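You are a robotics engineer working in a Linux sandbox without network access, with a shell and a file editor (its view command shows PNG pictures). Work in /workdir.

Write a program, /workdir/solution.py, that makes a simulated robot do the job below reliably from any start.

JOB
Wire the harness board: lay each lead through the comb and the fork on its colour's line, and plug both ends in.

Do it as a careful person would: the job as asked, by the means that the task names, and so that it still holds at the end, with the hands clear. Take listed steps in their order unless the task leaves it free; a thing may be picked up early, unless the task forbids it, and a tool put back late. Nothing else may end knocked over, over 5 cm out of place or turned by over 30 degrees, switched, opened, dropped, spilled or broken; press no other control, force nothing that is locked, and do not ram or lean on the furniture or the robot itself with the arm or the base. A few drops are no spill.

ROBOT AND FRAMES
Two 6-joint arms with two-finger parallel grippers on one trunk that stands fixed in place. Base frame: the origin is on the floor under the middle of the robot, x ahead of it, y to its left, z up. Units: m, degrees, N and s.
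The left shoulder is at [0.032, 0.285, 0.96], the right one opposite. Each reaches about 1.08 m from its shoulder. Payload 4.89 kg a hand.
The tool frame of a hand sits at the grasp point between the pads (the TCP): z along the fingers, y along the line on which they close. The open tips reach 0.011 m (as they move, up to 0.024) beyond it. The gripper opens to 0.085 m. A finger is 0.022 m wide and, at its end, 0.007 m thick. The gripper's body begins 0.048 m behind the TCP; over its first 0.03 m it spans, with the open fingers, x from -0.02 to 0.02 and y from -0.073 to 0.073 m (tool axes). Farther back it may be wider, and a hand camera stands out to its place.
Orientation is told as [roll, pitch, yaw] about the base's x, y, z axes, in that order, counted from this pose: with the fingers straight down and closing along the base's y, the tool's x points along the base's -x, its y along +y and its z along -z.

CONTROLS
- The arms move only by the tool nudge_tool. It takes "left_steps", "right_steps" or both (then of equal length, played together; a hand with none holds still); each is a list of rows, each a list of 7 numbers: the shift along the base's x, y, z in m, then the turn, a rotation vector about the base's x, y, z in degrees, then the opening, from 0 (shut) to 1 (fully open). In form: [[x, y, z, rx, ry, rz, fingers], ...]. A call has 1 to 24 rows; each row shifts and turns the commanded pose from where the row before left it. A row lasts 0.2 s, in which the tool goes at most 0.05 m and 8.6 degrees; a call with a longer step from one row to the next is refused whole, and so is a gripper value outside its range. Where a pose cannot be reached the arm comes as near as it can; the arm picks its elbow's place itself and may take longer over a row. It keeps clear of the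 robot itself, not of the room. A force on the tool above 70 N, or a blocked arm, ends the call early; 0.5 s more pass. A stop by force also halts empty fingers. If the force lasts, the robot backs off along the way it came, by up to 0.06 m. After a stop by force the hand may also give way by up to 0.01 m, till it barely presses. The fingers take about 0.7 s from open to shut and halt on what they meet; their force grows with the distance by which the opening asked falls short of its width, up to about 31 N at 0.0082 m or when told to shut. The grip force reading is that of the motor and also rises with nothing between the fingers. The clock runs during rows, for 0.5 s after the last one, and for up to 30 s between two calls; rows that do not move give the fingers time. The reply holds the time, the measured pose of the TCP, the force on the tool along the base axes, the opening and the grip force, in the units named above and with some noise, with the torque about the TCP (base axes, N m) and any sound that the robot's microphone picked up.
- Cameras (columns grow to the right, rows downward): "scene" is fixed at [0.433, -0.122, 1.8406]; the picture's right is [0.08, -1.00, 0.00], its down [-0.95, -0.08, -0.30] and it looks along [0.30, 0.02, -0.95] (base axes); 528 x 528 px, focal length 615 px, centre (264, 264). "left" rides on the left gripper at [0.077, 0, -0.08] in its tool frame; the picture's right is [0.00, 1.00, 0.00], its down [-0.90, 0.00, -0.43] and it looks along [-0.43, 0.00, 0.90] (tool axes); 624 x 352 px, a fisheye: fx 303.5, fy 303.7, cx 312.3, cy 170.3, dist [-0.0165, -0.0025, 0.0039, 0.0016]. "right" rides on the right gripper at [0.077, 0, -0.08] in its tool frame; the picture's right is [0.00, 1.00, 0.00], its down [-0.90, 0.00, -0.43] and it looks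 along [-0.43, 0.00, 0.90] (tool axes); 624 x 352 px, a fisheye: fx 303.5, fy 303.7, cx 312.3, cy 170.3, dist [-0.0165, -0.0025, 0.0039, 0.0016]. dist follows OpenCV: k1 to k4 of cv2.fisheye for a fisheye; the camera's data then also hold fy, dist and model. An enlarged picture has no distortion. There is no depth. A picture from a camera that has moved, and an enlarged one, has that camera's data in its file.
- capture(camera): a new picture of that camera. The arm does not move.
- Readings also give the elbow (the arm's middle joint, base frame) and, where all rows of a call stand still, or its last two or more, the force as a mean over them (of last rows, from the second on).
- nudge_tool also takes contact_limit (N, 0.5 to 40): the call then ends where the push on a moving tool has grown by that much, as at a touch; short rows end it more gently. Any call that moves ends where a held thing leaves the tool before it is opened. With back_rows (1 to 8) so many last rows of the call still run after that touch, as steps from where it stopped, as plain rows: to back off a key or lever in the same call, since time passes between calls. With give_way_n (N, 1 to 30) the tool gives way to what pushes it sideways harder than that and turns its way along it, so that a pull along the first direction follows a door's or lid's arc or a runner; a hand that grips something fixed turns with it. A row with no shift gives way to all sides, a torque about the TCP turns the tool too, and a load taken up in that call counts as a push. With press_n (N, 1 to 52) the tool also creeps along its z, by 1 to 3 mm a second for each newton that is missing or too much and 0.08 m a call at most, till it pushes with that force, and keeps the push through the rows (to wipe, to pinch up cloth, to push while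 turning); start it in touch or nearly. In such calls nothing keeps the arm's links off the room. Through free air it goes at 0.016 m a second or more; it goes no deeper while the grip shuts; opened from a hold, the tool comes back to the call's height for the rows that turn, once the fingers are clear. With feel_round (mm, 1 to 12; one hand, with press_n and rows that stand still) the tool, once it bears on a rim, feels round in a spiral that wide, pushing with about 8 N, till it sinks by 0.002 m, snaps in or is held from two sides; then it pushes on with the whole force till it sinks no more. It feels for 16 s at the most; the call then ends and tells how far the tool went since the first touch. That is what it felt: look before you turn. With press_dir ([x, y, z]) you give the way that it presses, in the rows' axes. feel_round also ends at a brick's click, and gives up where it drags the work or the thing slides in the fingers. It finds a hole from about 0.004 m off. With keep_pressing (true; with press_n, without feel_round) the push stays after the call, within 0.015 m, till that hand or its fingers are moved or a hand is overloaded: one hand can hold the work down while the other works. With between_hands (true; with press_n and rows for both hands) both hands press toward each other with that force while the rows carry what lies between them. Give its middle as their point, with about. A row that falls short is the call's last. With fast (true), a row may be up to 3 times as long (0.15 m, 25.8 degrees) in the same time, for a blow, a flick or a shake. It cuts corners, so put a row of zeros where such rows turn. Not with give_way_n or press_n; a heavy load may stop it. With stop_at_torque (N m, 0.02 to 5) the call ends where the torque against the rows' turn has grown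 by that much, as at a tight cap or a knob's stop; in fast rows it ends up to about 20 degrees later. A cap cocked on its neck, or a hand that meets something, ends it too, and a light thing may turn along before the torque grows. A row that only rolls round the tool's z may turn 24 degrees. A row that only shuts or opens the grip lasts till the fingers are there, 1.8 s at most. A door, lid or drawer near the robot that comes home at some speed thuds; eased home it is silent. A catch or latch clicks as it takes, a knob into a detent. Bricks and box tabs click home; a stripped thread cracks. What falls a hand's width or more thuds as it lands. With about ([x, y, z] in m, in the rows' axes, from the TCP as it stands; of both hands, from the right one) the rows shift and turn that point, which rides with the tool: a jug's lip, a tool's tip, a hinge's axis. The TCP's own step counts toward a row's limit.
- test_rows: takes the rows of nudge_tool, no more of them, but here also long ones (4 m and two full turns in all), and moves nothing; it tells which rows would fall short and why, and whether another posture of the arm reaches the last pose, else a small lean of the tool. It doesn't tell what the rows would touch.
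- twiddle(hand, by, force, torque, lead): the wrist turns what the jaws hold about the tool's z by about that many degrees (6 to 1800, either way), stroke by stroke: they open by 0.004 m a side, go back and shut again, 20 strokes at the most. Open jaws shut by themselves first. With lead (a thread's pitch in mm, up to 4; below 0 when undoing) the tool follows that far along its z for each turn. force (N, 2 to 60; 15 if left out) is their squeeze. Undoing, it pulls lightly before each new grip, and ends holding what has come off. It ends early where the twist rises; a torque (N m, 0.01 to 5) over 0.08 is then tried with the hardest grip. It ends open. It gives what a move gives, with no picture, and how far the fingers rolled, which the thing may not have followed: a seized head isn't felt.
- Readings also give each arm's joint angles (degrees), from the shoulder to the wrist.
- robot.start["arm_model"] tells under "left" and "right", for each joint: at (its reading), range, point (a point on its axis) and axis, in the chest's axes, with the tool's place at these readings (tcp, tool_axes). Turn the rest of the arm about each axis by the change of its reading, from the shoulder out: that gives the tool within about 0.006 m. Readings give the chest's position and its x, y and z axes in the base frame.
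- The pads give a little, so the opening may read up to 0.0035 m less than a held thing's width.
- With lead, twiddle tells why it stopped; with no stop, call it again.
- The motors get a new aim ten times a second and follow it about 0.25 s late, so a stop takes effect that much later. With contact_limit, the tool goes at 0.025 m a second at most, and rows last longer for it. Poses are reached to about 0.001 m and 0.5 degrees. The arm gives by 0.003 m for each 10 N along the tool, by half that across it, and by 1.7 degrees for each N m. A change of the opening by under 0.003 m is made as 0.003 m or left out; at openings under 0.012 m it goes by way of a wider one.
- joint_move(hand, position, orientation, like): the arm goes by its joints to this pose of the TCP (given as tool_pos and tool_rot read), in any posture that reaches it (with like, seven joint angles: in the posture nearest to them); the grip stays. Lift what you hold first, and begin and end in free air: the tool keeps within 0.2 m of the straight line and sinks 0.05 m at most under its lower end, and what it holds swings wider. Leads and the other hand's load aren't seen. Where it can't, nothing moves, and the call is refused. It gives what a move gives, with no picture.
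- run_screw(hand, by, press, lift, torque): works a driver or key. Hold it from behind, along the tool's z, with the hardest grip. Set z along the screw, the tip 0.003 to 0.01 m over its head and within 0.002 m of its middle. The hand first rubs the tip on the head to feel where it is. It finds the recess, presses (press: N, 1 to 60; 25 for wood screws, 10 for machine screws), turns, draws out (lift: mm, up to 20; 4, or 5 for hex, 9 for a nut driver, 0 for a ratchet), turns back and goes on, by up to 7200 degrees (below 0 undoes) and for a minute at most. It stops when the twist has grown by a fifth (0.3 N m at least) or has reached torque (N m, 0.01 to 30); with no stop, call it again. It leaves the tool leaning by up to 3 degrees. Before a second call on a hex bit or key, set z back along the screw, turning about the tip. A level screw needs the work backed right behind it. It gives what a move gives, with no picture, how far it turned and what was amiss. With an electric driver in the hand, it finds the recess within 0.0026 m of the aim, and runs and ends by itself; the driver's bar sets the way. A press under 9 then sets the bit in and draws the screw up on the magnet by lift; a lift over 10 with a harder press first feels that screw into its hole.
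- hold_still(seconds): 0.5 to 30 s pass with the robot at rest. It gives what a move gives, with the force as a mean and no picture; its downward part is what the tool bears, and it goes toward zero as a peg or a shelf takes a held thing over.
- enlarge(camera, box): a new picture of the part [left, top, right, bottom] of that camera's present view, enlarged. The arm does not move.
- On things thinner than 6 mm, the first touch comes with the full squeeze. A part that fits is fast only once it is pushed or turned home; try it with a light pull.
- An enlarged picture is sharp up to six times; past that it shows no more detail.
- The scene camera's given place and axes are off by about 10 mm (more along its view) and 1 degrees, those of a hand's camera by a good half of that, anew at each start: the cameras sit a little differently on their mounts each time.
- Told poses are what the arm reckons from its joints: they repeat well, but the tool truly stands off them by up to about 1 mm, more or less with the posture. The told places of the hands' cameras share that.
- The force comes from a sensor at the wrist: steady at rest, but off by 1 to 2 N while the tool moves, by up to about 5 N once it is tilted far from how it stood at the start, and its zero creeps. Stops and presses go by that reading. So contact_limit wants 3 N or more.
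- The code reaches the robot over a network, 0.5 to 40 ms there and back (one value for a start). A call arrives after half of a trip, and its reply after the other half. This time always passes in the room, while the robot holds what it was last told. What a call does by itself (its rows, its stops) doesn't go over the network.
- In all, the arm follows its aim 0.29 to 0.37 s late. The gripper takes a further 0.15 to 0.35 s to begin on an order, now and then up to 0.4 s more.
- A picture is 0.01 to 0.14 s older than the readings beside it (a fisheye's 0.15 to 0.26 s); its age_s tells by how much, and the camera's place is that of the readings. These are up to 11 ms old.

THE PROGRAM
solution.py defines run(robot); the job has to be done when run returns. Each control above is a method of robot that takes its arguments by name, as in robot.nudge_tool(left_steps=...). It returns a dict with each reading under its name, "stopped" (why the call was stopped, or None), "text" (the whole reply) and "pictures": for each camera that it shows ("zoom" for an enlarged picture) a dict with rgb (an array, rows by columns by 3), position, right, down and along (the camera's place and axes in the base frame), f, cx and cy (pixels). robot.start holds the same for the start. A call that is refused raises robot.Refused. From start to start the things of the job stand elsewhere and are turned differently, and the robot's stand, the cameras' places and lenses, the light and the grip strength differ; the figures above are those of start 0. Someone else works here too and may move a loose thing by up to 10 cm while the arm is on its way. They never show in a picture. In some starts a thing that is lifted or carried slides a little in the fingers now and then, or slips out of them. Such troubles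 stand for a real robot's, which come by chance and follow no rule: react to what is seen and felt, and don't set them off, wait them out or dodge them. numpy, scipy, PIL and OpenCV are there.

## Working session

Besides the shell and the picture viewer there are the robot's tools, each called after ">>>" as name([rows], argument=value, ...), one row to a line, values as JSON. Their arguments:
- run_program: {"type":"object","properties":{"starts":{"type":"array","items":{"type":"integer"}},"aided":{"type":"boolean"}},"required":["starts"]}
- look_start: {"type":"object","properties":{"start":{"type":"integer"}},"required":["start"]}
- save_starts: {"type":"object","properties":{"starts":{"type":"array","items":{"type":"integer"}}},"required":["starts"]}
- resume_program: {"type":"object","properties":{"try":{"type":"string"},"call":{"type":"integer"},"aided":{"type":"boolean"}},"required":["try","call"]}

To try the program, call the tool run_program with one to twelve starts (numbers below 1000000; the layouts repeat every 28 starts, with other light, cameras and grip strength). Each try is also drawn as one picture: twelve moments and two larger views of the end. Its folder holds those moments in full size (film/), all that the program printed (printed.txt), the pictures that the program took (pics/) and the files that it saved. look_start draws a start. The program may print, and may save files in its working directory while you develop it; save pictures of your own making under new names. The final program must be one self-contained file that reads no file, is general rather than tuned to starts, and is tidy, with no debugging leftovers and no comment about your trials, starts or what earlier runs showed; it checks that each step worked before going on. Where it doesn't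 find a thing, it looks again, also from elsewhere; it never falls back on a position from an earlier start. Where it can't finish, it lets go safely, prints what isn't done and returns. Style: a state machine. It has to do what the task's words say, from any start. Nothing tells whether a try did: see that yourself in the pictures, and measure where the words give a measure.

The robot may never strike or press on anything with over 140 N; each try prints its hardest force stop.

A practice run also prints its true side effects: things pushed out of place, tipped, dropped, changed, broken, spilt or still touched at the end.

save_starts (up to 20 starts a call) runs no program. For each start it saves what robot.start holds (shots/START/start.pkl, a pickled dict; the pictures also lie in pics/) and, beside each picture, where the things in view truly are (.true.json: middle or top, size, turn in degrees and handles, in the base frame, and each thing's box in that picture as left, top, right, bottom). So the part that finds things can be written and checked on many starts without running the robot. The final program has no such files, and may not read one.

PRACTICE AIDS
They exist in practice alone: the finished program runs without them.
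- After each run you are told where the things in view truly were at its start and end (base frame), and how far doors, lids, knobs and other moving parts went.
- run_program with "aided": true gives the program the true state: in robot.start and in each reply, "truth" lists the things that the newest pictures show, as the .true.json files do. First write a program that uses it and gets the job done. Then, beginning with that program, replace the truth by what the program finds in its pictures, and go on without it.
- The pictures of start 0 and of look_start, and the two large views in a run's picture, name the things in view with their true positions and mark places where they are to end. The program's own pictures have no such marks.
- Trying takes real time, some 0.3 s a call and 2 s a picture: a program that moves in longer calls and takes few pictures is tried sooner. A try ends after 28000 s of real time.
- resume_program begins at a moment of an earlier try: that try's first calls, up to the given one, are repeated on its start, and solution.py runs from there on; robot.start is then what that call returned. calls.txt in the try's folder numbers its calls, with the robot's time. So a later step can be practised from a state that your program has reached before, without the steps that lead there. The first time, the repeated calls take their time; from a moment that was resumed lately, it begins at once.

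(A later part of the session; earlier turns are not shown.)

```bash
cd /workdir; ls; ls runs | tail -20; cat dev/x9.py; cat dev/hook.py; cat dev/mk.sh; wc -l src/*
```

```text
__pycache__
dev
pics
runs
shots
solution.py
src
start0
view
022_start15
022_start16
022_start17
023_start1
023_start11
023_start14
023_start15
023_start16
023_start17
024_start12
024_start20
024_start21
024_start23
024_start24
024_start25
024_start26
024_start27
024_start9
025_start3
025_start5
_sv=Wiring.survey
def _survey(s):
    if not hasattr(s,'only'):
        s.park(); b=Bench(s.overlook(),s.seated); s.only=[l for l in LINES if b.snag(l)]
        for l in LINES:
            if l not in s.only: s.setbacks[l]=MAX_SETBACKS
        global ABORT; ABORT=3*MAX_SETBACKS+3
    return _sv(s)
Wiring.survey=_survey
STOP=lambda name,w: name in ('grasp','relocate')
ABORT=100


import pickle as _pk, time as _time, traceback as _tb, glob as _glob, os as _os
np.set_printoptions(precision=1,suppress=True,linewidth=200)
def six(P): return P.six()*[1e3,1e3,1e3,1,1,1]
_out=open('out.txt','w'); _print=print
def note(*a): _print(*a,file=_out,flush=True)
def print(*a): _print(*a); note('!!',*a)
class Rec:
    def __init__(s, robot, n=0):
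        s._r=robot; s.start=robot.start; s.Refused=robot.Refused; s.n=n; s.clock=0; _os.makedirs('log',exist_ok=True)
    def __getattr__(s, name):
        f=getattr(s._r,name)
        def g(**kw):
            r=f(**kw); s.n+=1; s.clock=r.get('clock',s.clock)
            if name=='nudge_tool' and (r['stopped'] or r.get('heard')): note('     n%d'%s.n,(r['stopped'] or '')[:90],'|',r.get('heard'))
            return r
        return g
STATES=['find_board','calibrate','survey','look','relocate','grasp','carry','plug_junction','lay_comb','lay_fork','lay_slack','plug_holder','inspect','recover','unplug','unsnag','tug','draw_out','restore_chart']
def vdump(v): return (v.picture,v.camera.six(),v.fingers)
def vload(t): return View(t[0],Pose.of(t[1]),t[2])
_enl=Rig.zoom
def _enlarge(s,name,point,width):
    v=_enl(s,name,point,width); v.n=s.robot.n
    _pk.dump((name,vdump(v),{h:s.tool(h).six() for h in HANDS}),open('log/v%03d.pkl'%v.n,'wb')); return v
Rig.zoom=_enlarge
_Bench=Bench.__init__
def _bench(s,views,seated):
    _Bench(s,views,seated); s.src=([_os.path.abspath('log/v%03d.pkl'%v.n) for v in views],{l.name:sorted(e) for l,e in seated.items()})
    note('   bench',{l.name:([np.r_[p.p[:2]*1e3,bearing(p.R[:,1])].round().astype(int).tolist() for p in s.plugs[l]],round(s.burden(l),1)) for l in LINES if s.plugs[l]},'chart',s.chart and six(s.chart)[[0,1,5]],[l.name for l in LINES if s.snag(l)])
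Bench.__init__=_bench
def _enc(x):
    if isinstance(x,Pose): return ('P',x.six())
    if isinstance(x,Line): return ('L',x.name)
    if isinstance(x,Bench): return ('B',x.src)
    if isinstance(x,View): return ('V',vdump(x))
    if isinstance(x,collections.Counter): return ('C',[(_enc(k),v) for k,v in x.items()])
    if isinstance(x,dict): return ('D',[(_enc(k),_enc(v)) for k,v in x.items()])
    if isinstance(x,set): return ('S',[_enc(k) for k in x])
    if isinstance(x,list): return ('A',[_enc(k) for k in x])
    return ('R',x)
def _dec(t):
    k,x=t; L={l.name:l for l in LINES}
    if k=='P': return Pose.of(x)
    if k=='L': return L[x]
    if k=='V': return vload(x)
    if k=='B':
        b=Bench.__new__(Bench); _Bench(b,[vload(_pk.load(open(f,'rb'))[1]) for f in x[0]],{L[n]:set(e) for n,e in x[1].items()}); b.src=x; return b
    if k=='C': return collections.Counter({_dec(a):b for a,b in x})
    if k=='D': return {_dec(a):_dec(b) for a,b in x}
    if k=='S': return {_dec(a) for a in x}
    if k=='A': return [_dec(a) for a in x]
    return x
RIGKEYS=('board','scene_error','mount_error','aim','opening','lens_on_tool')
def _wrap_state(name):
    f=getattr(Wiring,name)
    def g(s,*a):
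        n=s.rig.robot.n; note('== n%d t%.0f %s %s'%(n,s.rig.robot.clock,name,s.line.name if s.line else ''))
        _pk.dump((name,_enc({k:v for k,v in s.__dict__.items() if k!='rig'}),_enc({k:getattr(s.rig,k) for k in RIGKEYS}),s.start_file),open('log/s%03d.pkl'%n,'wb'))
        if sum(s.setbacks.values())>=ABORT or s.rig.robot.clock>TMAX or STOP(name,s): note('ABORT'); raise Abort()
        return f(s,*a)
    setattr(Wiring,name,g)
def _spy(owner,name,fmt):
    f=owner[name] if isinstance(owner,dict) else getattr(owner,name)
    def g(*a,**k):
        r=f(*a,**k); note('    ',name,fmt(r,*a)); return r
    if isinstance(owner,dict): owner[name]=g
    else: setattr(owner,name,g)
_spy(globals(),'best_plug_fit',lambda r,v,c,st,sg,tool=None:'n%d %s share %.2f'%(v.n,six(r[0]) if tool is None else six(Pose((0,0,0),GRIP_AXES).inv()@tool.inv()@r[0]),r[1]))
_spy(globals(),'cord_offset',lambda r,v,c,g,h:'n%d ch%d y%.0f %s'%(v.n,c,g[1]*1e3,None if r is None else round(r*1e3,1)))
_spy(globals(),'solve_mounts',lambda r,b,s:'%d shots %s worst %.1f'%(len(s),six(r[0]),r[2]))
_mv=Rig.move
def _move(s,paths,gaps=None,**k):
    r=_mv(s,paths,gaps,**k)
    if VERBOSE: note('       mv n%d'%s.robot.n,*['%s %s err %s F %s gap %.1f'%(h[0],s.tool(h).p*1e3,(s.tool(h).p-paths[h][-1].p)*1e3,s.force(h),s.gap(h)*1e3) for h in paths])
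    return r
Rig.move=_move
class Abort(BaseException): pass
ABORT=3; TMAX=700; STOP=lambda name,w: False
VERBOSE=True; RESUME=None; MAIN=None
def run(robot):
    for name in STATES:
        if hasattr(Wiring,name): _wrap_state(name)
    try:
        if RESUME:
            name,st,rg,sf=_pk.load(open('/workdir/runs/%s/log/s%03d.pkl'%RESUME,'rb'))
            robot=Rec(robot,RESUME[1]); first=_pk.load(open(sf,'rb')); robot.start={**first,**{k:v for k,v in robot.start.items() if k!='pictures'}}
            w=Wiring(robot); w.__dict__.update(_dec(st)); w.rig.__dict__.update(_dec(rg)); w.start_file=sf
            w.find_board,real=(lambda: (w.__dict__.pop('find_board'),getattr(w,name))[1]),None
        else:
            robot=Rec(robot); w=Wiring(robot); w.start_file=_os.path.abspath('log/start.pkl'); _pk.dump(robot.start,open(w.start_file,'wb'))
        MAIN(w) if MAIN else w.run()
        note('end n%d t%.0f cpu %.0f'%(robot.n,robot.clock,_time.process_time()))
    except Abort: pass
    except Exception:
        note(_tb.format_exc()); raise
#!/bin/bash
cd /workdir; cat src/*.py dev/hook.py > solution.py; for x in "$@"; do if [ -f "$x" ]; then cat "$x" >> solution.py; else echo "$x" >> solution.py; fi; done; python3 -m py_compile solution.py && python3 -m pyflakes solution.py 2>/dev/null | head
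  214 src/a_geometry.py
  494 src/b_vision.py
  203 src/c_rig.py
  138 src/d_bench.py
  183 src/e_handling.py
  638 src/f_machine.py
 1870 total
```

```bash
cd /workdir; cat src/f_machine.py
```

```text
# --------------------------------------------------------------------------
# The state machine
# --------------------------------------------------------------------------

PARKED = Pose((0.38, 0.50, 1.05), attitude(60))
SEARCHES = [(PARKED, "scene"), (Pose((0.25, 0.62, 1.05), attitude(60)), "scene"),
            (Pose((0.55, 0.20, 1.20), attitude(0)), "left"), (Pose((0.55, 0.20, 1.20), attitude(0)), "right")]
TILES = [mm(x, y, 0) for x in (200, -100) for y in (400, 0, -400)]
TILE_WIDTH = 0.42
END_OF = {"left": "junction", "right": "holder"}
STANDOFF = 24 * MM
PUSH_FORCE, PULL_FORCE = 28.0, 2.5
PULLS = mm(3, 4.5, 6, 7.5)
CATENARY = 0.55
OVER_PINS, BETWEEN_PINS = 60 * MM, 22 * MM
WATCH_Y, WATCH_Z = 150 * MM, 260 * MM
IN_SLOT = SLOT_PITCH / 2 - MM
PULLING_HOOK, PUSHING_HOOK = 40.0, 12.0
DRAW_FORCE, DRAW_STROKE = 32.0, 20 * MM
MAX_SETBACKS = 12
MAX_CHART_MOVES = 8
BALKS_BEFORE_TUG = 2
MAX_STEPS = 500


def plug_at(boot, way, pitch=0.0):
    """The plug with its boot's end at this place and its nose along a level way, raised by pitch."""
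    return Pose(boot, turn((bearing(way) - 90) * EZ) @ turn(pitch * EX)) @ Pose(-BOOT_END)


class Wiring:
    """Each state is a method that returns the next state; Trouble leads to recover."""

    def __init__(self, robot):
        self.rig = Rig(robot)
        self.overview = None
        self.bench = None
        self.line = None
        self.seated = {line: set() for line in LINES}
        self.wired = set()
        self.setbacks = collections.Counter()
        self.loose = {}
        self.held = {}
        self.awkward = set()
        self.relocations = collections.Counter()
        self.balks = collections.Counter()
        self.chart_home = None
        self.chart_moves = 0
        self.disturbed = False

    def run(self):
        state = self.find_board
        for _ in range(MAX_STEPS):
            try:
                state = state()
            except (Trouble, self.rig.robot.Refused) as trouble:
                self.note(trouble)
                state = self.recover
            if state is None:
                break
        else:
            self.recover()
            self.park()
        missing = [line.name for line in LINES if line not in self.wired]
        print("Not wired: " + ", ".join(missing) if missing else "All four leads are wired.")

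    def note(self, setback):
        print(f"{self.line.name if self.line else 'board'}: {setback}")
        self.setbacks[self.line] += 1

    def balk(self, hands, why):
        """Counts a vain attempt at these hands' plugs, and gives the Trouble to raise."""
        self.balks.update((self.line, hand) for hand in hands)
        return Trouble(why)

    # Moves and looks that several states share

    def move(self, paths, gaps=None, **options):
        """A move that has to go through, with no plug lost on the way."""
        stopped = self.rig.move(paths, gaps, **options)
        if any(self.rig.gap(hand) < 10 * MM for hand in self.held):
            raise Trouble("a plug has slipped out of the fingers")
        if "pop" in (self.rig.reading.get("heard") or ""):
            raise Trouble("a plug has been pulled out")
        if stopped:
            raise Trouble(stopped)

    def park(self, left=PARKED):
        """Takes the left hand to a pose in the base frame and the right one to its mirror image."""
        right = Pose(left.p * (1, -1, 1), attitude(-yaw_and_lean(left.R)[0]))
        self.rig.move({hand: [self.rig.board.inv() @ pose] for hand, pose in zip(HANDS, (left, right))},
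                      {hand: GRASP_GAP for hand in HANDS}, settle=1)

    def overlook(self):
        """Overlapping views of the bench from the scene camera."""
        size = np.array(self.overview.rgb.shape[1::-1])
        half = size.min() / 5
        bench = self.overview.pixels(np.array([(x, y, 0.0) for x, y in itertools.product(*np.linspace(*BENCH_AREA, 20).T)]))
        middles = map(np.array, itertools.product(*np.linspace(half, size - half, 3).T))
        return [self.rig.zoom("scene", middle, half) for middle in middles
                if np.abs(bench - middle).max(axis=1).min() < 0.7 * half]

    def scout(self):
        """Views of the whole bench from the hands' cameras."""
        views = []
        for tile in TILES:
            hand = "left" if tile[1] >= 0 else "right"
            self.move({hand: [self.rig.within_reach(hand, looking_at(tile, TILE_WIDTH, attitude(0)), tile)]}, settle=2)
            views.append(self.rig.enlarge(hand, tile, TILE_WIDTH))
        self.park()
        return views

    def plug_of(self, hand):
        """Where the plug that is this hand's business is now."""
        if hand in self.held:
            return self.rig.tool(hand) @ self.held[hand]
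        return self.loose.get(hand) or self.line.seat(END_OF[hand])

    def room(self, hand, with_chart=True):
        others = [plug for other, plug in self.loose.items() if other != hand]
        return Room(self.rig, hand, self.bench.relief(self.line, others, with_chart))

    def spots(self, hand, room):
        other = OTHER[hand]
        spots = room.spots(self.plug_of(hand), self.plug_of(other), self.line.cord_length, other not in self.loose)
        return itertools.islice(spots, 60)

    def holding(self, hand, plug):
        """The tool pose that puts the held plug there, leaned if the arm needs it."""
        return self.rig.within_reach(hand, plug @ self.held[hand].inv(), plug(BOOT_END))

    def trailing(self, corners, height):
        """The right hand's pose from which the cord hangs in a flat catenary.

        The cord runs from a plug's boot over the corners, and passes the last one at this height.
        """
        legs = np.diff(level(np.array(corners)), axis=0)
        distance, way = np.linalg.norm(legs, axis=1).sum(), unit(legs[-1])
        first = (height - corners[0][2]) / distance - distance / CATENARY / 2
        last = math.asinh(self.line.cord_length / CATENARY + math.sinh(first))
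        boot = (level(corners[-1]) + (CATENARY * (last - first) - distance) * way
                + (corners[0][2] + CATENARY * (math.cosh(last) - math.cosh(first))) * EZ)
        return self.holding("right", plug_at(boot, way, min(25.0, math.degrees(math.atan(math.sinh(last))))))

    def descend(self, tools):
        """Lowers the fingers the last bit, stopping at a touch."""
        stopped = self.rig.move({hand: [tool] for hand, tool in tools.items()}, step=3 * MM, contact_limit=3.5)
        if any(length(self.rig.tool(hand).p - tool.p) > 6 * MM for hand, tool in tools.items()):
            raise self.balk([hand for hand in tools if hand in (stopped or "")], "something is in the fingers' way")

    def shut(self, plugs, width):
        """Shuts each hand on its plug."""
        self.rig.grip(plugs, 0.0)
        gripped = [hand for hand in plugs if abs(self.rig.gap(hand) - width) < 2.5 * MM]
        for hand in gripped:
            self.held[hand] = self.rig.tool(hand).inv() @ plugs[hand]
            self.loose.pop(hand, None)
        if len(gripped) < len(plugs):
            raise self.balk(set(plugs) - set(gripped), "the fingers have missed a plug")

    def let_go(self, hand, gap):
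        """Opens the fingers and lifts them clear."""
        self.rig.grip([hand], gap)
        self.held.pop(hand, None)
        self.lift_clear(hand)

    def lift_clear(self, hand):
        clear = backed(self.rig.tool(hand), 25 * MM)
        self.rig.go(hand, clear, self.rig.within_reach(hand, clear.shifted(max(0.0, HOVER - clear.p[2]) * EZ)))

    def put_down(self, hand, room, way):
        """Sets the plug down and opens as wide as there is room, since its cord may turn it."""
        self.move({hand: way[:-1]}, step=25 * MM)
        self.rig.go(hand, way[-1].shifted(-1.5 * MM * EZ), step=3 * MM, contact_limit=3.5)
        plug, width = self.plug_of(hand), round(self.rig.gap(hand), 3)
        self.let_go(hand, next((gap for gap in width + mm(24, 18, 12) if room.allows(way[-1], gap)), width + 8 * MM))
        self.loose[hand] = flat_plug(plug.p, bearing(plug.R[:, 1]))

    def reach_down(self, hand, tool, gap):
        self.move({hand: [backed(tool, APPROACH).shifted(40 * MM * EZ), backed(tool, APPROACH)]}, {hand: gap})
        self.descend({hand: backed(tool, -2 * MM)})

    def nip(self, hand, room, plans):
        """Moves a loose plug by the first of the plans (tool pose, width held, way) that has a way."""
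        self.relocations[self.line] += 1
        if self.relocations[self.line] % 7 == 0:
            raise self.balk([hand], "a plug does not stay where it is put")
        tool, width, way = next((plan for plan in plans if plan[2]), (None, None, None))
        if way is None:
            raise self.balk([hand] * BALKS_BEFORE_TUG, "a plug lies where it cannot be taken")
        self.reach_down(hand, tool, width + 6 * MM)
        self.shut({hand: self.loose[hand]}, width)
        self.put_down(hand, room, way)

    def straddle(self, hand, tool, side):
        """Brings the open fingers astride the chart's edge."""
        ready = backed(ajar(tool, side), 70 * MM)
        self.move({hand: [ready.shifted(40 * MM * EZ), ready]}, {hand: FULL_GAP})
        self.move({hand: [ajar(tool, side)]}, step=5 * MM, contact_limit=8)

    def withdraw(self, hand):
        clear = backed(self.rig.tool(hand), 70 * MM)
        self.rig.go(hand, clear, clear.shifted(40 * MM * EZ), step=20 * MM)

    def slide_chart(self, hand, goal, hook):
        """Slides the chart's edge on this hand's side to where it is when the chart stands at the goal."""
        self.chart_moves += 1
        step = (self.bench.chart.inv() @ goal).six()
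        charts = [self.bench.chart @ Pose.of(share * step) for share in np.linspace(0, 1, 5)]
        tools = self.room(hand, with_chart=False).chart_holds(charts, hand, hook)
        if tools is None:
            raise Trouble("the chart is out of reach")
        self.straddle(hand, tools[0], hand)
        self.rig.go(hand, *tools, step=5 * MM, contact_limit=10)
        self.rig.go(hand, ajar(self.rig.tool(hand), hand))
        self.withdraw(hand)

    def chart_pusher(self):
        """The hand that can push the chart back toward its place, if it stands off it."""
        if self.bench.chart is None or self.chart_moves >= MAX_CHART_MOVES:
            return None
        offsets = {}
        for hand in HANDS:
            back, left, _ = (self.chart_home.inv() @ self.bench.chart)(SIDE[hand] * CHART_HALF * EY)
            offsets[hand] = max(-back, SIDE[hand] * left - CHART_HALF)
        hand = max(offsets, key=offsets.get)
        return hand if offsets[hand] > 25 * MM else None

    def look_at_hold(self, hand):
        """Measures how the plug sits in the fingers; gives the view that showed it."""
        tool = self.rig.tool(hand)
        plug = tool @ self.held[hand]
        view = self.rig.enlarge(hand, plug(10 * MM * EY), 75 * MM)
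        starts = [plug @ Pose(mm(0, ahead, -lower), turn(pitch * EX))
                  for pitch in (0, 20, -20) for ahead, lower in ((0, 0), (5, 0), (-5, 0), (0, 4))]
        plug, share = best_plug_fit(view, self.line.channel, starts, spread(mm(0.7, 4, 4), (10, 0.4, 0.4)), tool)
        if share < 0.55:
            raise Trouble("the plug does not sit properly in the fingers")
        self.held[hand] = tool.inv() @ plug
        return view

    def plug_in(self, hand):
        """Pushes the plug home from the standoff; another plug in hand goes along."""
        seat = self.line.seat(END_OF[hand])
        inward = seat.R[:, 1]
        followers = {other: self.rig.tool(other).shifted(STANDOFF * inward) for other in self.held if other != hand}

        def at(depth):
            return {name: [pose.shifted(depth * inward)] for name, pose in {hand: home, **followers}.items()}

        for _ in range(4):
            view = self.look_at_hold(hand)
            seen = view.camera.inv() @ self.rig.tool(hand)
            align_view(view, mm(2.4, 1.5, 0.8, 0.5), spread(1.5 * MM, 0.1))
            home = seat @ (view.camera @ seen @ self.held[hand]).inv() @ self.rig.tool(hand)
            if not self.room(hand).allows(home, 2 * BODY_HALF[0], 0.0):
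                raise Trouble("the plug has slid too far in the fingers")
            if length(at(-STANDOFF)[hand][0].p - self.rig.tool(hand).p) < 5 * MM:
                self.move(at(-13 * MM), settle=2)
                idle = self.rig.force(hand) @ inward
                self.rig.move(at(14 * MM), step=2 * MM, loaded=True, contact_limit=PUSH_FORCE)
                depth = (self.rig.tool(hand).p - home.p) @ inward
                for pull in PULLS if depth > -1.5 * MM else ():
                    self.move(at(depth - pull), settle=3, loaded=True)
                    if self.rig.force(hand) @ inward - idle > PULL_FORCE:
                        self.move(at(depth - 1.2 * MM))
                        self.seated[self.line].add(END_OF[hand])
                        return self.let_go(hand, 27 * MM)
            self.move(at(-STANDOFF), step=10 * MM, settle=2)
        raise Trouble(f"the plug does not go home in the {END_OF[hand]}")

    @staticmethod
    def watching(x, y=WATCH_Y):
        """The left hand's pose whose camera looks down the board from over this place."""
        R = attitude(90, -45 * EX)
        return Pose(np.array([x, y, WATCH_Z]) - R @ CAMERA_MOUNT.p, R)

    def lay(self, corners):
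        """Sights the cord over the last corner, a slot, and lowers it in; tells whether it went in.

        The cord is stiff and wavy, so the hand's aim is corrected by what the other hand's camera sees.
        """
        *before, gate = corners
        ways = unit(np.diff(level(np.array(corners)), axis=0))
        camera = self.watching(*(gate - min(0.115, WATCH_Y - gate[1]) * ways[-1])[:2])
        aim, wanted = gate.copy(), 6 * MM * (ways[-1] - ways[0])[0]

        def offset(*heights):
            self.move({"left": [camera] * len(heights),
                       "right": [self.trailing([*before, aim], height) for height in heights]}, step=25 * MM, settle=2)
            view = self.rig.enlarge("left", gate + heights[-1] * EZ, 0.11)
            return cord_offset(view, self.line.channel, gate, heights[-1])

        for _ in range(10):
            seen = offset(OVER_PINS)
            if seen is None:
                break
            aim -= np.clip(1.2 * (seen - wanted), -18 * MM, 18 * MM) * EX
            if abs(seen - wanted) < 4 * MM:
                seen = offset(OVER_PINS, BETWEEN_PINS)
                if seen is None or abs(seen) < IN_SLOT:
                    return seen is not None
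                self.move({"right": [self.trailing([*before, aim], OVER_PINS)]}, step=25 * MM)
                wanted -= math.copysign(5 * MM, seen)
                aim -= math.copysign(6 * MM, seen) * EX
        return False

    def lay_again(self, why):
        self.note(why)
        if self.setbacks[self.line] % 3 == 0:
            return self.recover
        return self.lay_comb

    def strays(self, lines):
< truncated lines 317-358 >
...ets[hand], 0.3)
                if acquire(view, distance) > 60:
                    mount = rig.told(hand) @ CAMERA_MOUNT
                    shots.append((hand, mount, view.camera @ told_camera(view.picture).inv() @ mount))
            if shots:
                rig.board, mount_errors, _ = solve_mounts(rig.board, shots)
                rig.mount_error.update(mount_errors)
        if any(sum(shot[0] == hand for shot in shots) < 2 for hand in HANDS):
            raise Trouble("the hands' cameras do not make out the board")
        if self.overview:
            rig.scene_error = rig.board @ self.overview.camera @ told_camera(self.overview.picture).inv()
        return self.survey

    def survey(self):
        """Maps the bench and chooses the next lead: one that is begun, else the topmost and nearest."""
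        self.line, self.loose, self.disturbed = None, {}, False
        self.park()
        views = self.overlook() if self.overview else self.scout()
        for line, ends in self.seated.items():
            ends -= {end for end in ends if not shows_seated(views, line, end)}
        self.wired = {line for line in self.wired if len(self.seated[line]) == 2}
        todo = [line for line in LINES if line not in self.wired and self.setbacks[line] < MAX_SETBACKS]
        bench = Bench(views, self.seated)
        if not all(bench.plugs[line] or "holder" in self.seated[line] for line in todo):
            bench = Bench(self.scout() + views, self.seated)
        self.bench, self.chart_home = bench, self.chart_home or bench.chart
        if self.chart_moves and self.chart_pusher() and not any(map(bench.snag, todo)):
            return self.restore_chart
        if not todo:
            return self.inspect
        found = [line for line in todo if bench.plugs[line] or "holder" in self.seated[line]]
        if not found:
            self.setbacks.update(todo)
            raise Trouble("no loose lead is to be seen")
        self.line = line = min(found, key=lambda line: (
            not self.seated[line], bench.snag(line) is not None, bench.burden(line) + 0.2 * self.setbacks[line],
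            max((plug.p[0] for plug in bench.plugs[line]), default=0.0)))
        self.loose = dict(zip([hand for hand in HANDS if END_OF[hand] not in self.seated[line]], bench.plugs[line]))
        if "holder" in self.seated[line]:
            return functools.partial(self.unplug, "right")
        for hand in self.loose:
            if self.balks[line, hand] >= BALKS_BEFORE_TUG:
                return functools.partial(self.tug, hand)
        return self.look

    def look(self):
        """Hovers over the lead's loose plugs and measures them closely."""
        snag = self.bench.snag(self.line)
        hands = [snag] if snag in self.loose else list(self.loose)
        crowded = len(hands) == 2 and self.loose["left"].p[1] - self.loose["right"].p[1] < HANDS_APART
        if crowded:
            hands = ["left" if self.loose["left"].p[1] + self.loose["right"].p[1] > 0 else "right"]
        rooms = {hand: self.room(hand) for hand in hands}
        unseen = list(hands)
        for swing in (0, 40, -40):
            self.move({hand: [rooms[hand].lookout(self.loose[hand], swing)] for hand in unseen},
                      {hand: GRASP_GAP for hand in unseen}, settle=2)
            for hand in list(unseen):
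                guess = self.loose[hand]
                view = self.rig.enlarge(hand, guess.p, 0.09)
                if length(guess.p - self.line.seat(END_OF[hand]).p) < 35 * MM and sticks_in(view, self.line, END_OF[hand]):
                    return functools.partial(self.unplug, hand)
                plug = locate_plug(view, self.line.channel, guess)
                if plug is not None and length(plug.p - guess.p) < 15 * MM:
                    self.loose[hand] = plug
                    unseen.remove(hand)
                elif self.disturbed:
                    return self.survey
                elif plug is not None:
                    raise Trouble("the lead has been moved")
            if not unseen:
                if snag in self.loose:
                    return self.unsnag
                self.awkward = {hand for hand in hands if crowded or rooms[hand].grasp(self.loose[hand]) is None}
                return self.relocate if self.awkward else self.grasp
        raise self.balk(unseen, "a plug is not where it was")

    def unsnag(self):
        """Takes the next step toward freeing a cord that is caught in the slit along the chart's foot.

        It is drawn out at the slit's nearer end while the other hand holds the chart there.  Where that
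        hand cannot reach, the plug is first brought forward and the chart's corner swung after it.
        """
        hand, chart = self.bench.snag(self.line), self.bench.chart
        plug, room = self.loose[hand], self.room(hand)
        stops = self.room(OTHER[hand], with_chart=False).chart_holds([chart], hand, PUSHING_HOOK)
        if stops:
            return functools.partial(self.draw_out, hand, stops[0])
        if plug.p[0] > BOARD_HALF[0] + 60 * MM:
            spot = flat_plug((BOARD_HALF[0] + 35 * MM, plug.p[1], TABLE_Z + BODY_HALF[2]), 90 * SIDE[hand])
            self.nip(hand, room, ((tool, width, room.way_along(spot, tool, plug, width)) for tool, width in room.holds(plug)))
        elif self.chart_moves < MAX_CHART_MOVES / 2:
            self.slide_chart(hand, swung(chart, hand), PULLING_HOOK)
        else:
            raise Trouble("the chart does not come within reach")
        return self.survey

    def draw_out(self, hand, stop):
        """Pulls the plug away along the chart's foot until its cord has come easily for a good stretch."""
        plug, outward, fence = self.loose[hand], SIDE[hand] * EY, KDTree(stop(hand_points(FULL_GAP)))
        holds = [(min(fence.query(tool(hand_points(width)))[0].min(), 25 * MM), tool, width)
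                 for tool, width in self.room(hand).holds(plug)]
        if not holds:
            raise self.balk([hand] * BALKS_BEFORE_TUG, "a plug lies where it cannot be taken")
        _, tool, width = max(holds, key=lambda hold: hold[0])
        self.reach_down(hand, tool, width + 6 * MM)
        self.shut({hand: plug}, width)
        self.chart_moves += 1
        self.straddle(OTHER[hand], stop, hand)
        tool = self.rig.tool(hand).shifted(5 * MM * EZ)
        self.move({hand: [tool]}, settle=2)
        idle, easy = self.rig.force(hand), 0
        while easy < 4 and abs(tool.p[1]) < BENCH_AREA[1][1] - 80 * MM:
            tool = tool.shifted(DRAW_STROKE * outward)
            self.move({hand: [tool]}, step=4 * MM, settle=2, loaded=True)
            pull = length(self.rig.force(hand) - idle)
            easy = easy + 1 if pull < 3.5 else 0
            if pull > DRAW_FORCE:
                break
        self.descend({hand: self.rig.tool(hand).shifted(-4 * MM * EZ)})
        self.let_go(hand, width + 8 * MM)
        self.withdraw(OTHER[hand])
        if easy < 4:
            raise Trouble("the cord does not come out of the chart's foot")
        return self.survey

    def restore_chart(self):
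        self.slide_chart(self.chart_pusher(), self.chart_home, PUSHING_HOOK)
        return self.survey

    def relocate(self):
        """Moves a plug that cannot be grasped as it lies to a spot where it can."""
        hand = max(self.awkward, key=lambda hand: self.loose[hand].p[0])
        plug, room = self.loose[hand], self.room(hand)
        holds = list(itertools.islice(room.holds(plug), 24))
        self.nip(hand, room, ((tool, width, room.way_to(spot, tool, plug, width))
                              for spot in self.spots(hand, room) for tool, width in holds))
        self.disturbed = True
        return self.look

    def tug(self, hand):
        """Brings a plug that the fingers cannot get at out into the open by its cord."""
        del self.balks[self.line, hand]
        plug, cord = self.loose[hand], self.bench.cords[self.line]
        if length(cord[0] - plug.p) > length(cord[-1] - plug.p):
            cord = cord[::-1]
        room = Room(self.rig, hand, self.bench.relief(self.line, list(self.loose.values())))
        spots = list(self.spots(hand, room))
        plans = ((tool, room.way_by_cord(spot, tool, plug)) for tool in room.cord_holds(cord) for spot in spots)
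        tool, way = next((plan for plan in plans if plan[1]), (None, None))
        if way is None:
            raise Trouble("a cord lies where it cannot be taken")
        self.reach_down(hand, backed(tool, 2 * MM), CORD_GAP)
        self.rig.grip([hand], 0.0)
        self.rig.go(hand, *way, step=5 * MM, contact_limit=8)
        self.let_go(hand, CORD_GAP)
        return self.survey

    def grasp(self):
        tools = {hand: self.room(hand).grasp(plug) for hand, plug in self.loose.items()}
        self.move({hand: [backed(tool, 55 * MM), backed(tool, APPROACH)] for hand, tool in tools.items()}, settle=1)
        self.descend(tools)
        self.shut(dict(self.loose), 2 * BODY_HALF[0])
        self.move({hand: [self.rig.tool(hand).shifted(45 * MM * EZ)] for hand in tools}, contact_limit=10, settle=1)
        return self.carry if "left" in tools else self.lay_comb

    def carry(self):
        """Lifts the lead clear by both plugs and brings it before the junction, hanging over its comb slot."""
        line = self.line
        for hand in HANDS:
            self.look_at_hold(hand)
        left, right = (self.plug_of(hand)(BOOT_END) for hand in HANDS)
        ready = line.seat("junction").shifted(-STANDOFF * EY)
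        along, way = unit(level(right - left)), unit(level(line.comb - ready(BOOT_END)))
        span = line.cord_length - 12 * MM
        middle = np.array([((left[0] + right[0]) / 2 + ready.p[0]) / 2, (left[1] + right[1]) / 2, 0.13])
        self.move({hand: [self.holding(hand, plug_at(middle - SIDE[hand] * along * span / 2, -SIDE[hand] * along))]
                   for hand in HANDS}, contact_limit=10)
        above = ready.shifted(0.11 * EZ)
        self.move({"left": [self.holding("left", plug) for plug in (above, ready)],
                   "right": [self.holding("right", plug_at(above(BOOT_END) + span * unit(way + 0.25 * EZ), way, 20)),
                             self.trailing([ready(BOOT_END), line.comb - STANDOFF * EY], OVER_PINS + 10 * MM)]}, step=30 * MM, settle=2)
        return self.plug_junction

    def plug_junction(self):
        self.plug_in("left")
        return self.lay_comb if self.held else self.survey

    def lay_comb(self):
        self.look_at_hold("right")
        tool = self.rig.tool("right")
        if tool.p[2] < 0.1:
            self.move({"right": [tool.shifted(25 * MM * EZ + 5 * MM * EY)]}, contact_limit=10)
        if not self.lay([self.line.seat("junction")(BOOT_END), self.line.comb]):
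            return self.lay_again("the cord does not drop into the comb")
        return self.lay_fork

    def lay_fork(self):
        if not self.lay([self.line.seat("junction")(BOOT_END), self.line.comb, self.line.fork]):
            return self.lay_again("the cord does not drop into the fork")
        return self.lay_slack

    def lay_slack(self):
        """Brings the plug before its holder, turned aside on the way so that the spare cord curls up behind it.

        Pushed straight back, the cord would slide through the fork and arch out of the comb.
        """
        line = self.line
        free = line.cord_length - length(line.comb - line.seat("junction")(BOOT_END)) - length(line.fork - line.comb)
        way, side = unit(line.fork - line.comb), np.sign(line.bow)
        askew = turn(-45 * side * EZ) @ -EY
        ready = line.seat("holder").shifted(STANDOFF * EY)
        plugs = [plug_at(line.fork + (free - 24 * MM) * way + 60 * MM * EZ, way, 10),
                 plug_at(line.fork + 0.8 * free * turn(line.bow * EZ) @ -EY + 50 * MM * EZ, askew),
                 plug_at(ready(BOOT_END) + mm(15 * side, -8, 28), askew), ready.shifted(22 * MM * EZ)]
        self.move({"right": [self.holding("right", plug) for plug in plugs] + [ready @ self.held["right"].inv()]},
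                  step=20 * MM, settle=2)
        if self.strays([line]):
            return self.lay_again("the cord has come out of a slot")
        return self.plug_holder

    def plug_holder(self):
        self.plug_in("right")
        self.wired.add(self.line)
        return self.survey

    def unplug(self, hand):
        """Pulls a plug out of its socket, to be plugged in anew."""
        seat = self.line.seat(END_OF[hand])
        tool, inward = grasps(seat)[0], seat.R[:, 1]
        self.move({hand: [backed(tool, HOVER), backed(tool, APPROACH)]}, {hand: GRASP_GAP}, settle=1)
        self.descend({hand: tool})
        self.shut({hand: seat}, 2 * BODY_HALF[0])
        self.rig.go(hand, tool.shifted(-STANDOFF * inward), step=2 * MM, contact_limit=40)
        if (tool.p - self.rig.tool(hand).p) @ inward < STANDOFF / 2:
            self.let_go(hand, 27 * MM)
            raise Trouble(f"the plug does not come out of the {END_OF[hand]}")
        self.seated[self.line].discard(END_OF[hand])
        if hand == "left":
            return self.plug_junction
        return self.lay_comb if self.seated[self.line] else self.recover

    def inspect(self):
        """Checks that every cord still lies in its slots; one that seems not to is looked at once more."""
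        doubtful = self.strays(self.wired) if self.wired else set()
        strays = [line for line in LINES if line in doubtful and self.strays([line])]
        for line in strays:
            self.line = line
            self.note("the cord has come out of a slot")
            self.wired.remove(line)
        self.park()
        return self.survey if strays else None

    def recover(self):
        """Puts down whatever is held and lifts the hands clear."""
        for hand in HANDS:
            if hand in self.held and self.rig.gap(hand) < 1.5 * MM:
                self.loose[hand] = self.plug_of(hand)
                del self.held[hand]
        for hand in HANDS:
            try:
                if hand in self.held:
                    room, tool, plug = self.room(hand), self.rig.tool(hand), self.plug_of(hand)
                    ways = (room.way_to(spot, tool, plug, self.rig.gap(hand)) for spot in self.spots(hand, room))
                    way = next(filter(None, ways), None)
                    if way:
                        self.put_down(hand, room, way)
                        continue
            except Trouble as trouble:
                print(f"while putting a plug down: {trouble}")
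            if hand in self.held or self.rig.tool(hand).p[2] < HOVER:
                self.rig.go(hand, backed(self.rig.tool(hand), 12 * MM))
                self.let_go(hand, max(self.rig.gap(hand), GRASP_GAP))
        if self.setbacks[None] >= MAX_SETBACKS:
            self.park()
            return None
        return self.survey if self.bench else self.find_board


def run(robot):
    Wiring(robot).run()
```

```bash
cd /workdir; sed -n 314,362p src/f_machine.py; cat src/e_handling.py
```

```text
        return self.lay_comb

    def strays(self, lines):
        """Those of the lines whose cord is not seen to lie in both of its slots.

        It takes two views to tell; more are taken while a pin or another cord may be in the way.
        """
        doubtful = [(line, gate) for line in lines for gate in (line.comb, line.fork)]
        middle = np.mean([gate for _, gate in doubtful], axis=0)
        views = []
        for x in middle[0] + mm(45, -45, 0, 90, -90):
            self.move({"left": [self.watching(x)]}, settle=2)
            views.append(self.rig.enlarge("left", middle, 0.2))
            doubtful = [(line, gate) for line, gate in doubtful
                        if not any(lies_in(view, views[-1], line.channel, gate) for view in views[:-1])]
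            if not doubtful:
                break
        return {line for line, _ in doubtful}

    # States

    def find_board(self):
        """Finds the board roughly, with whichever camera shows all of it."""
        self.line = None
        for place, camera in SEARCHES:
            self.park(place)
            picture = self.rig.robot.capture(camera=camera)["pictures"][camera]
            distance = (picture["position"][2] - np.mean(BENCH_HEIGHTS)) / -picture["along"][2]
            for board in board_guesses(picture, distance):
                view = View(picture, board.inv() @ told_camera(picture))
                if acquire(view, distance) > 130:
                    self.rig.board, self.overview = board, view if camera == "scene" else None
                    return self.calibrate
        raise Trouble("the board is not to be seen")

    def calibrate(self):
        """Looks at the board from several sides to learn its exact pose and the cameras' errors."""
        rig, shots = self.rig, []
        targets = {"left": mm(0, 215, 10), "right": mm(0, -225, 10)}
        for yaw, lean, distance in ((90, (0, 0), 0.32), (90, (-28, 0), 0.27), (10, (0, -25), 0.25), (-50, (0, -5), 0.26)):
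            self.move({hand: [rig.within_reach(hand, looking_at(targets[hand], distance, attitude(
                yaw * SIDE[hand], (lean[0] * SIDE[hand], lean[1], 0))), targets[hand])] for hand in HANDS},
                {hand: FULL_GAP for hand in HANDS}, settle=2)
            for hand in HANDS:
                view = rig.enlarge(hand, targets[hand], 0.3)
                if acquire(view, distance) > 60:
                    mount = rig.told(hand) @ CAMERA_MOUNT
                    shots.append((hand, mount, view.camera @ told_camera(view.picture).inv() @ mount))
            if shots:


# --------------------------------------------------------------------------
# Ways to take a plug, a cord or the chart, and to put them down
# --------------------------------------------------------------------------

GRIP_AXES = np.array([[0.0, -1.0, 0.0], [-1.0, 0.0, 0.0], [0.0, 0.0, -1.0]])
GRASP_GAP = 25 * MM
CORD_GAP = 18 * MM
OPEN_FINGERTIP, WIDE_FINGERTIP = 22.8 * MM, 11 * MM
MAX_LEAN = 56.0
APPROACH = 16 * MM
HOVER = 85 * MM
HANDS_APART = 0.26
NEAREST_X = -140 * MM


def grasps(plug):
    """Tool poses that take a plug by its flanks so that it can be plugged in, if it lies on a wide face."""
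    if abs(plug.R[2, 0]) > math.sin(math.radians(16)):
        return []
    flat = flat_plug(plug.p, bearing(plug.R[:, 1]))
    pitch = math.degrees(math.asin(plug.R[2, 1]))
    return [flat @ Pose(R=turn(tilt * EX)) @ Pose(mm(-ahead, aside, depth), GRIP_AXES).inv()
            for tilt in ([0.0] if abs(pitch) < 6 else [pitch, pitch / 2])
            for depth in (17.8, 21.0) for ahead in (4, 6.5, 2) for aside in (0, 1.5, -1.5)]


def pinches(plug):
    """(tool pose, width held) of the ways to pick a plug up however it lies.

    Lengthwise, the fingertips rest on the nose and the boot and nip the body's ends;
    that needs no room beside the plug and lets the hand lean far.
    """
    across = min((0, 2), key=lambda axis: abs(plug.R[2, axis]))
    ends = np.vstack([NOSE_CORNERS, BOOT_CORNERS]) @ plug.R.T
    ways = []
    for lean, aside, axis, sign in itertools.product(range(-49, 50, 7), mm(0, 4, -4, 7, -7), (1, across), (1, -1)):
        y = sign * plug.R[:, axis]
        z = turn(lean * y) @ unit(y * y[2] - EZ)
        R = np.column_stack([np.cross(y, z), y, z])
        short = (ends @ -z).max() if axis == 1 else 0.0
        cost = abs(lean) + abs(aside) / MM + abs(yaw_and_lean(R)[0]) / 30
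        ways.append((cost, Pose(plug.p - (short + OPEN_FINGERTIP) * z + aside * R[:, 0], R), 2 * BODY_HALF[axis]))
    return [way[1:] for way in sorted(ways, key=lambda way: way[0])]


def releases(spot):
    """Poses on the ground from which a plug comes to lie flat on the spot."""
    for roll in (0, 180, 22, -22, 158, -158):
        plug = spot @ Pose(R=turn(roll * EY))
        yield plug.shifted((ground_z(spot.p) - plug(BODY_CORNERS)[:, 2].min()) * EZ)


def backed(tool, distance):
    return tool @ Pose(-distance * EZ)


def astride(side, hook, height, lean):
    """A tool pose (chart frame) with the open fingers astride one edge of the panel and the outer pad on it.

    The hand is turned inward by the hook angle, which brings that pad behind the panel.
    """
    edge = np.array([height * math.tan(math.radians(CHART_LEAN)), SIDE[side] * CHART_HALF, height])
    R = turn(-SIDE[side] * hook * EZ) @ attitude(0, -lean * EY)
    return Pose(edge - R @ (0.0, SIDE[side] * FULL_GAP / 2, WIDE_FINGERTIP - (12 + hook / 3) * MM), R)


def ajar(tool, side):
    """A pose astride the chart's edge, with the pad a little off it."""
    return tool @ Pose(SIDE[side] * 8 * MM * EY)


def swung(chart, side):
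    """Where the chart comes to stand when its corner on this side is drawn up to the board and a little inward."""
    pivot = chart(-0.41 * SIDE[side] * CHART_HALF * EY)
    for angle in range(30):
        turned = Pose(pivot, turn(SIDE[side] * angle * EZ)) @ chart.shifted(-pivot)
        if turned(SIDE[side] * CHART_HALF * EY)[0] < BOARD_HALF[0] + 19 * MM:
            break
    return turned.shifted(-SIDE[side] * 25 * MM * EY)


class Room:
    """What one hand can do with one plug among the things on the bench."""

    def __init__(self, rig, hand, relief):
        self.rig, self.hand, self.relief = rig, hand, relief

    def allows(self, tool, gap, spare_reach=5 * MM):
        yaw, lean = yaw_and_lean(tool.R)
        return (abs(yaw) <= MAX_YAW and length(lean) <= MAX_LEAN
                and min(self.rig.slack(self.hand, pose) for pose in (tool, backed(tool, 0.05))) > spare_reach
                and self.rig.forearm_height(self.hand, tool) > PIN_HEIGHT
                and self.relief.clearance(tool(hand_points(gap))) > 0.3 * MM)

    def lookout(self, plug, swing):
        """A pose over the plug from which the camera sees it, from its cord's side unless swung round."""
        yaw = np.clip(bearing(plug.R[:, 1]), -MAX_YAW, MAX_YAW)
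        yaw += swing if abs(yaw + swing) <= MAX_YAW else -2 * swing
        for height in HOVER + mm(0, 30, 60, 100, 150):
            tool = self.rig.within_reach(self.hand, Pose(plug.p + height * EZ, attitude(yaw)), plug.p)
            if self.relief.clearance(tool(hand_points(GRASP_GAP))) > 12 * MM:
                return tool
        raise Trouble("there is no room to look at a plug")

    def grasp(self, plug):
        return next((tool for tool in grasps(plug) if self.allows(tool, GRASP_GAP)), None)

    def holds(self, plug):
        return ((tool, width) for tool, width in pinches(plug) if self.allows(tool, width + 6 * MM))

    def cord_holds(self, cord):
        """Tool poses that take a cord where it lies, from near its first point on."""
        for index in range(16, len(cord) - 16, 4):
            heading = bearing(cord[index + 6] - cord[index - 6])
            for yaw in sorted((heading, heading - math.copysign(180, heading)), key=abs):
                tool = Pose(level(cord[index]) + (ground_z(cord[index]) + FINGERTIP) * EZ, attitude(yaw))
                if self.allows(tool, CORD_GAP):
                    yield tool

    def chart_holds(self, charts, side, hook):
        """The tool poses astride the chart's edge at each of its places, or None."""
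        for lean, height in itertools.product((35, 45, 50), mm(50, 65)):
            tools = [chart @ astride(side, hook, height, lean) for chart in charts]
            if all(self.allows(ajar(tool, side), FULL_GAP, 2 * MM) for tool in tools):
                return tools
        return None

    def spots(self, plug, partner, cord_length, tethered):
        """Places where the plug would lie ready to be grasped, the handiest first.

        The partner is the lead's other plug; unless it is tethered, the cord may drag it.
        """
        usual = 90 * SIDE[self.hand]
        present = bearing(plug.R[:, 1])
        x, y = np.meshgrid(np.arange(NEAREST_X, 0.26, 6 * MM), np.arange(-0.46, 0.46, 12 * MM))
        points = np.column_stack([x.ravel(), y.ravel(), np.zeros(x.size)])
        points[:, 2] = ground_z(points) + BODY_HALF[2]
        ranked = []
        for heading in (present, usual, 0):
            boots = points + flat_plug(np.zeros(3), heading)(BOOT_END)
            slack = cord_length - np.linalg.norm(boots - partner(BOOT_END), axis=1)
            cost = (np.linalg.norm(points - plug.p, axis=1) + 1.5 * np.maximum(0, 12 * MM - slack)
                    + 25 * MM * (points[:, 2] > 0) + (0.4 * abs(heading - present) + 0.3 * abs(heading - usual)) * MM)
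            fair = slack > 50 * MM if tethered else (points[:, 1] - partner.p[1]) * SIDE[self.hand] > HANDS_APART + 0.02
            ranked += [(price, point, heading) for price, point in zip(cost[fair], points[fair])]
        for _, point, heading in sorted(ranked, key=lambda entry: entry[0]):
            spot = flat_plug(point, heading)
            if self.relief.bare(spot) and self.allows(grasps(spot)[0], GRASP_GAP + 8 * MM, 15 * MM):
                yield spot

    def way_to(self, spot, tool, plug, width):
        """Poses that carry the plug, held by this tool pose, over to the spot and down; or None."""
        held = tool.inv() @ plug
        points = np.vstack([hand_points(width), held(PLUG_CORNERS)])
        for release in releases(spot):
            down = release @ held.inv()
            if not self.allows(down, width + 8 * MM):
                continue
            for lift in mm(20, 40, 60, 80, 110):
                a, b = (backed(pose, APPROACH).shifted((lift - APPROACH) * EZ) for pose in (tool, down))
                over = [between(a, b, share) for share in np.linspace(0, 1, 4 + int(length(b.p - a.p) / 0.01))]
                if all(self.relief.clearance(pose(points)) > 8 * MM and self.rig.slack(self.hand, pose) > 0
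                       for pose in over):
                    return [backed(tool, APPROACH), a, b, backed(down, APPROACH), down]
        return None

    def way_along(self, spot, tool, plug, width):
        """Poses that take the held plug to the spot, low enough to draw its cord along the ground; or None."""
        down = spot @ plug.inv() @ tool
        if not self.allows(down.shifted(3 * MM * EZ), width + 8 * MM):
            return None
        return [tool.shifted(8 * MM * EZ), down.shifted(8 * MM * EZ), down]

    def way_by_cord(self, spot, tool, plug):
        """Poses that draw the plug back by its cord, dangle it over to the spot and lower it; or None."""
        down = tool.shifted(spot.p - plug.p)
        down.p[2] = ground_z(down.p) + FINGERTIP + 8 * MM
        if length(spot.p - plug.p) < 40 * MM or not self.allows(down, CORD_GAP):
            return None
        back = tool.shifted(25 * MM * (unit(level(tool.p - plug.p)) + EZ))
        return [back] + [self.rig.within_reach(self.hand, pose.shifted(0.1 * EZ)) for pose in (back, down)] + [down]
```

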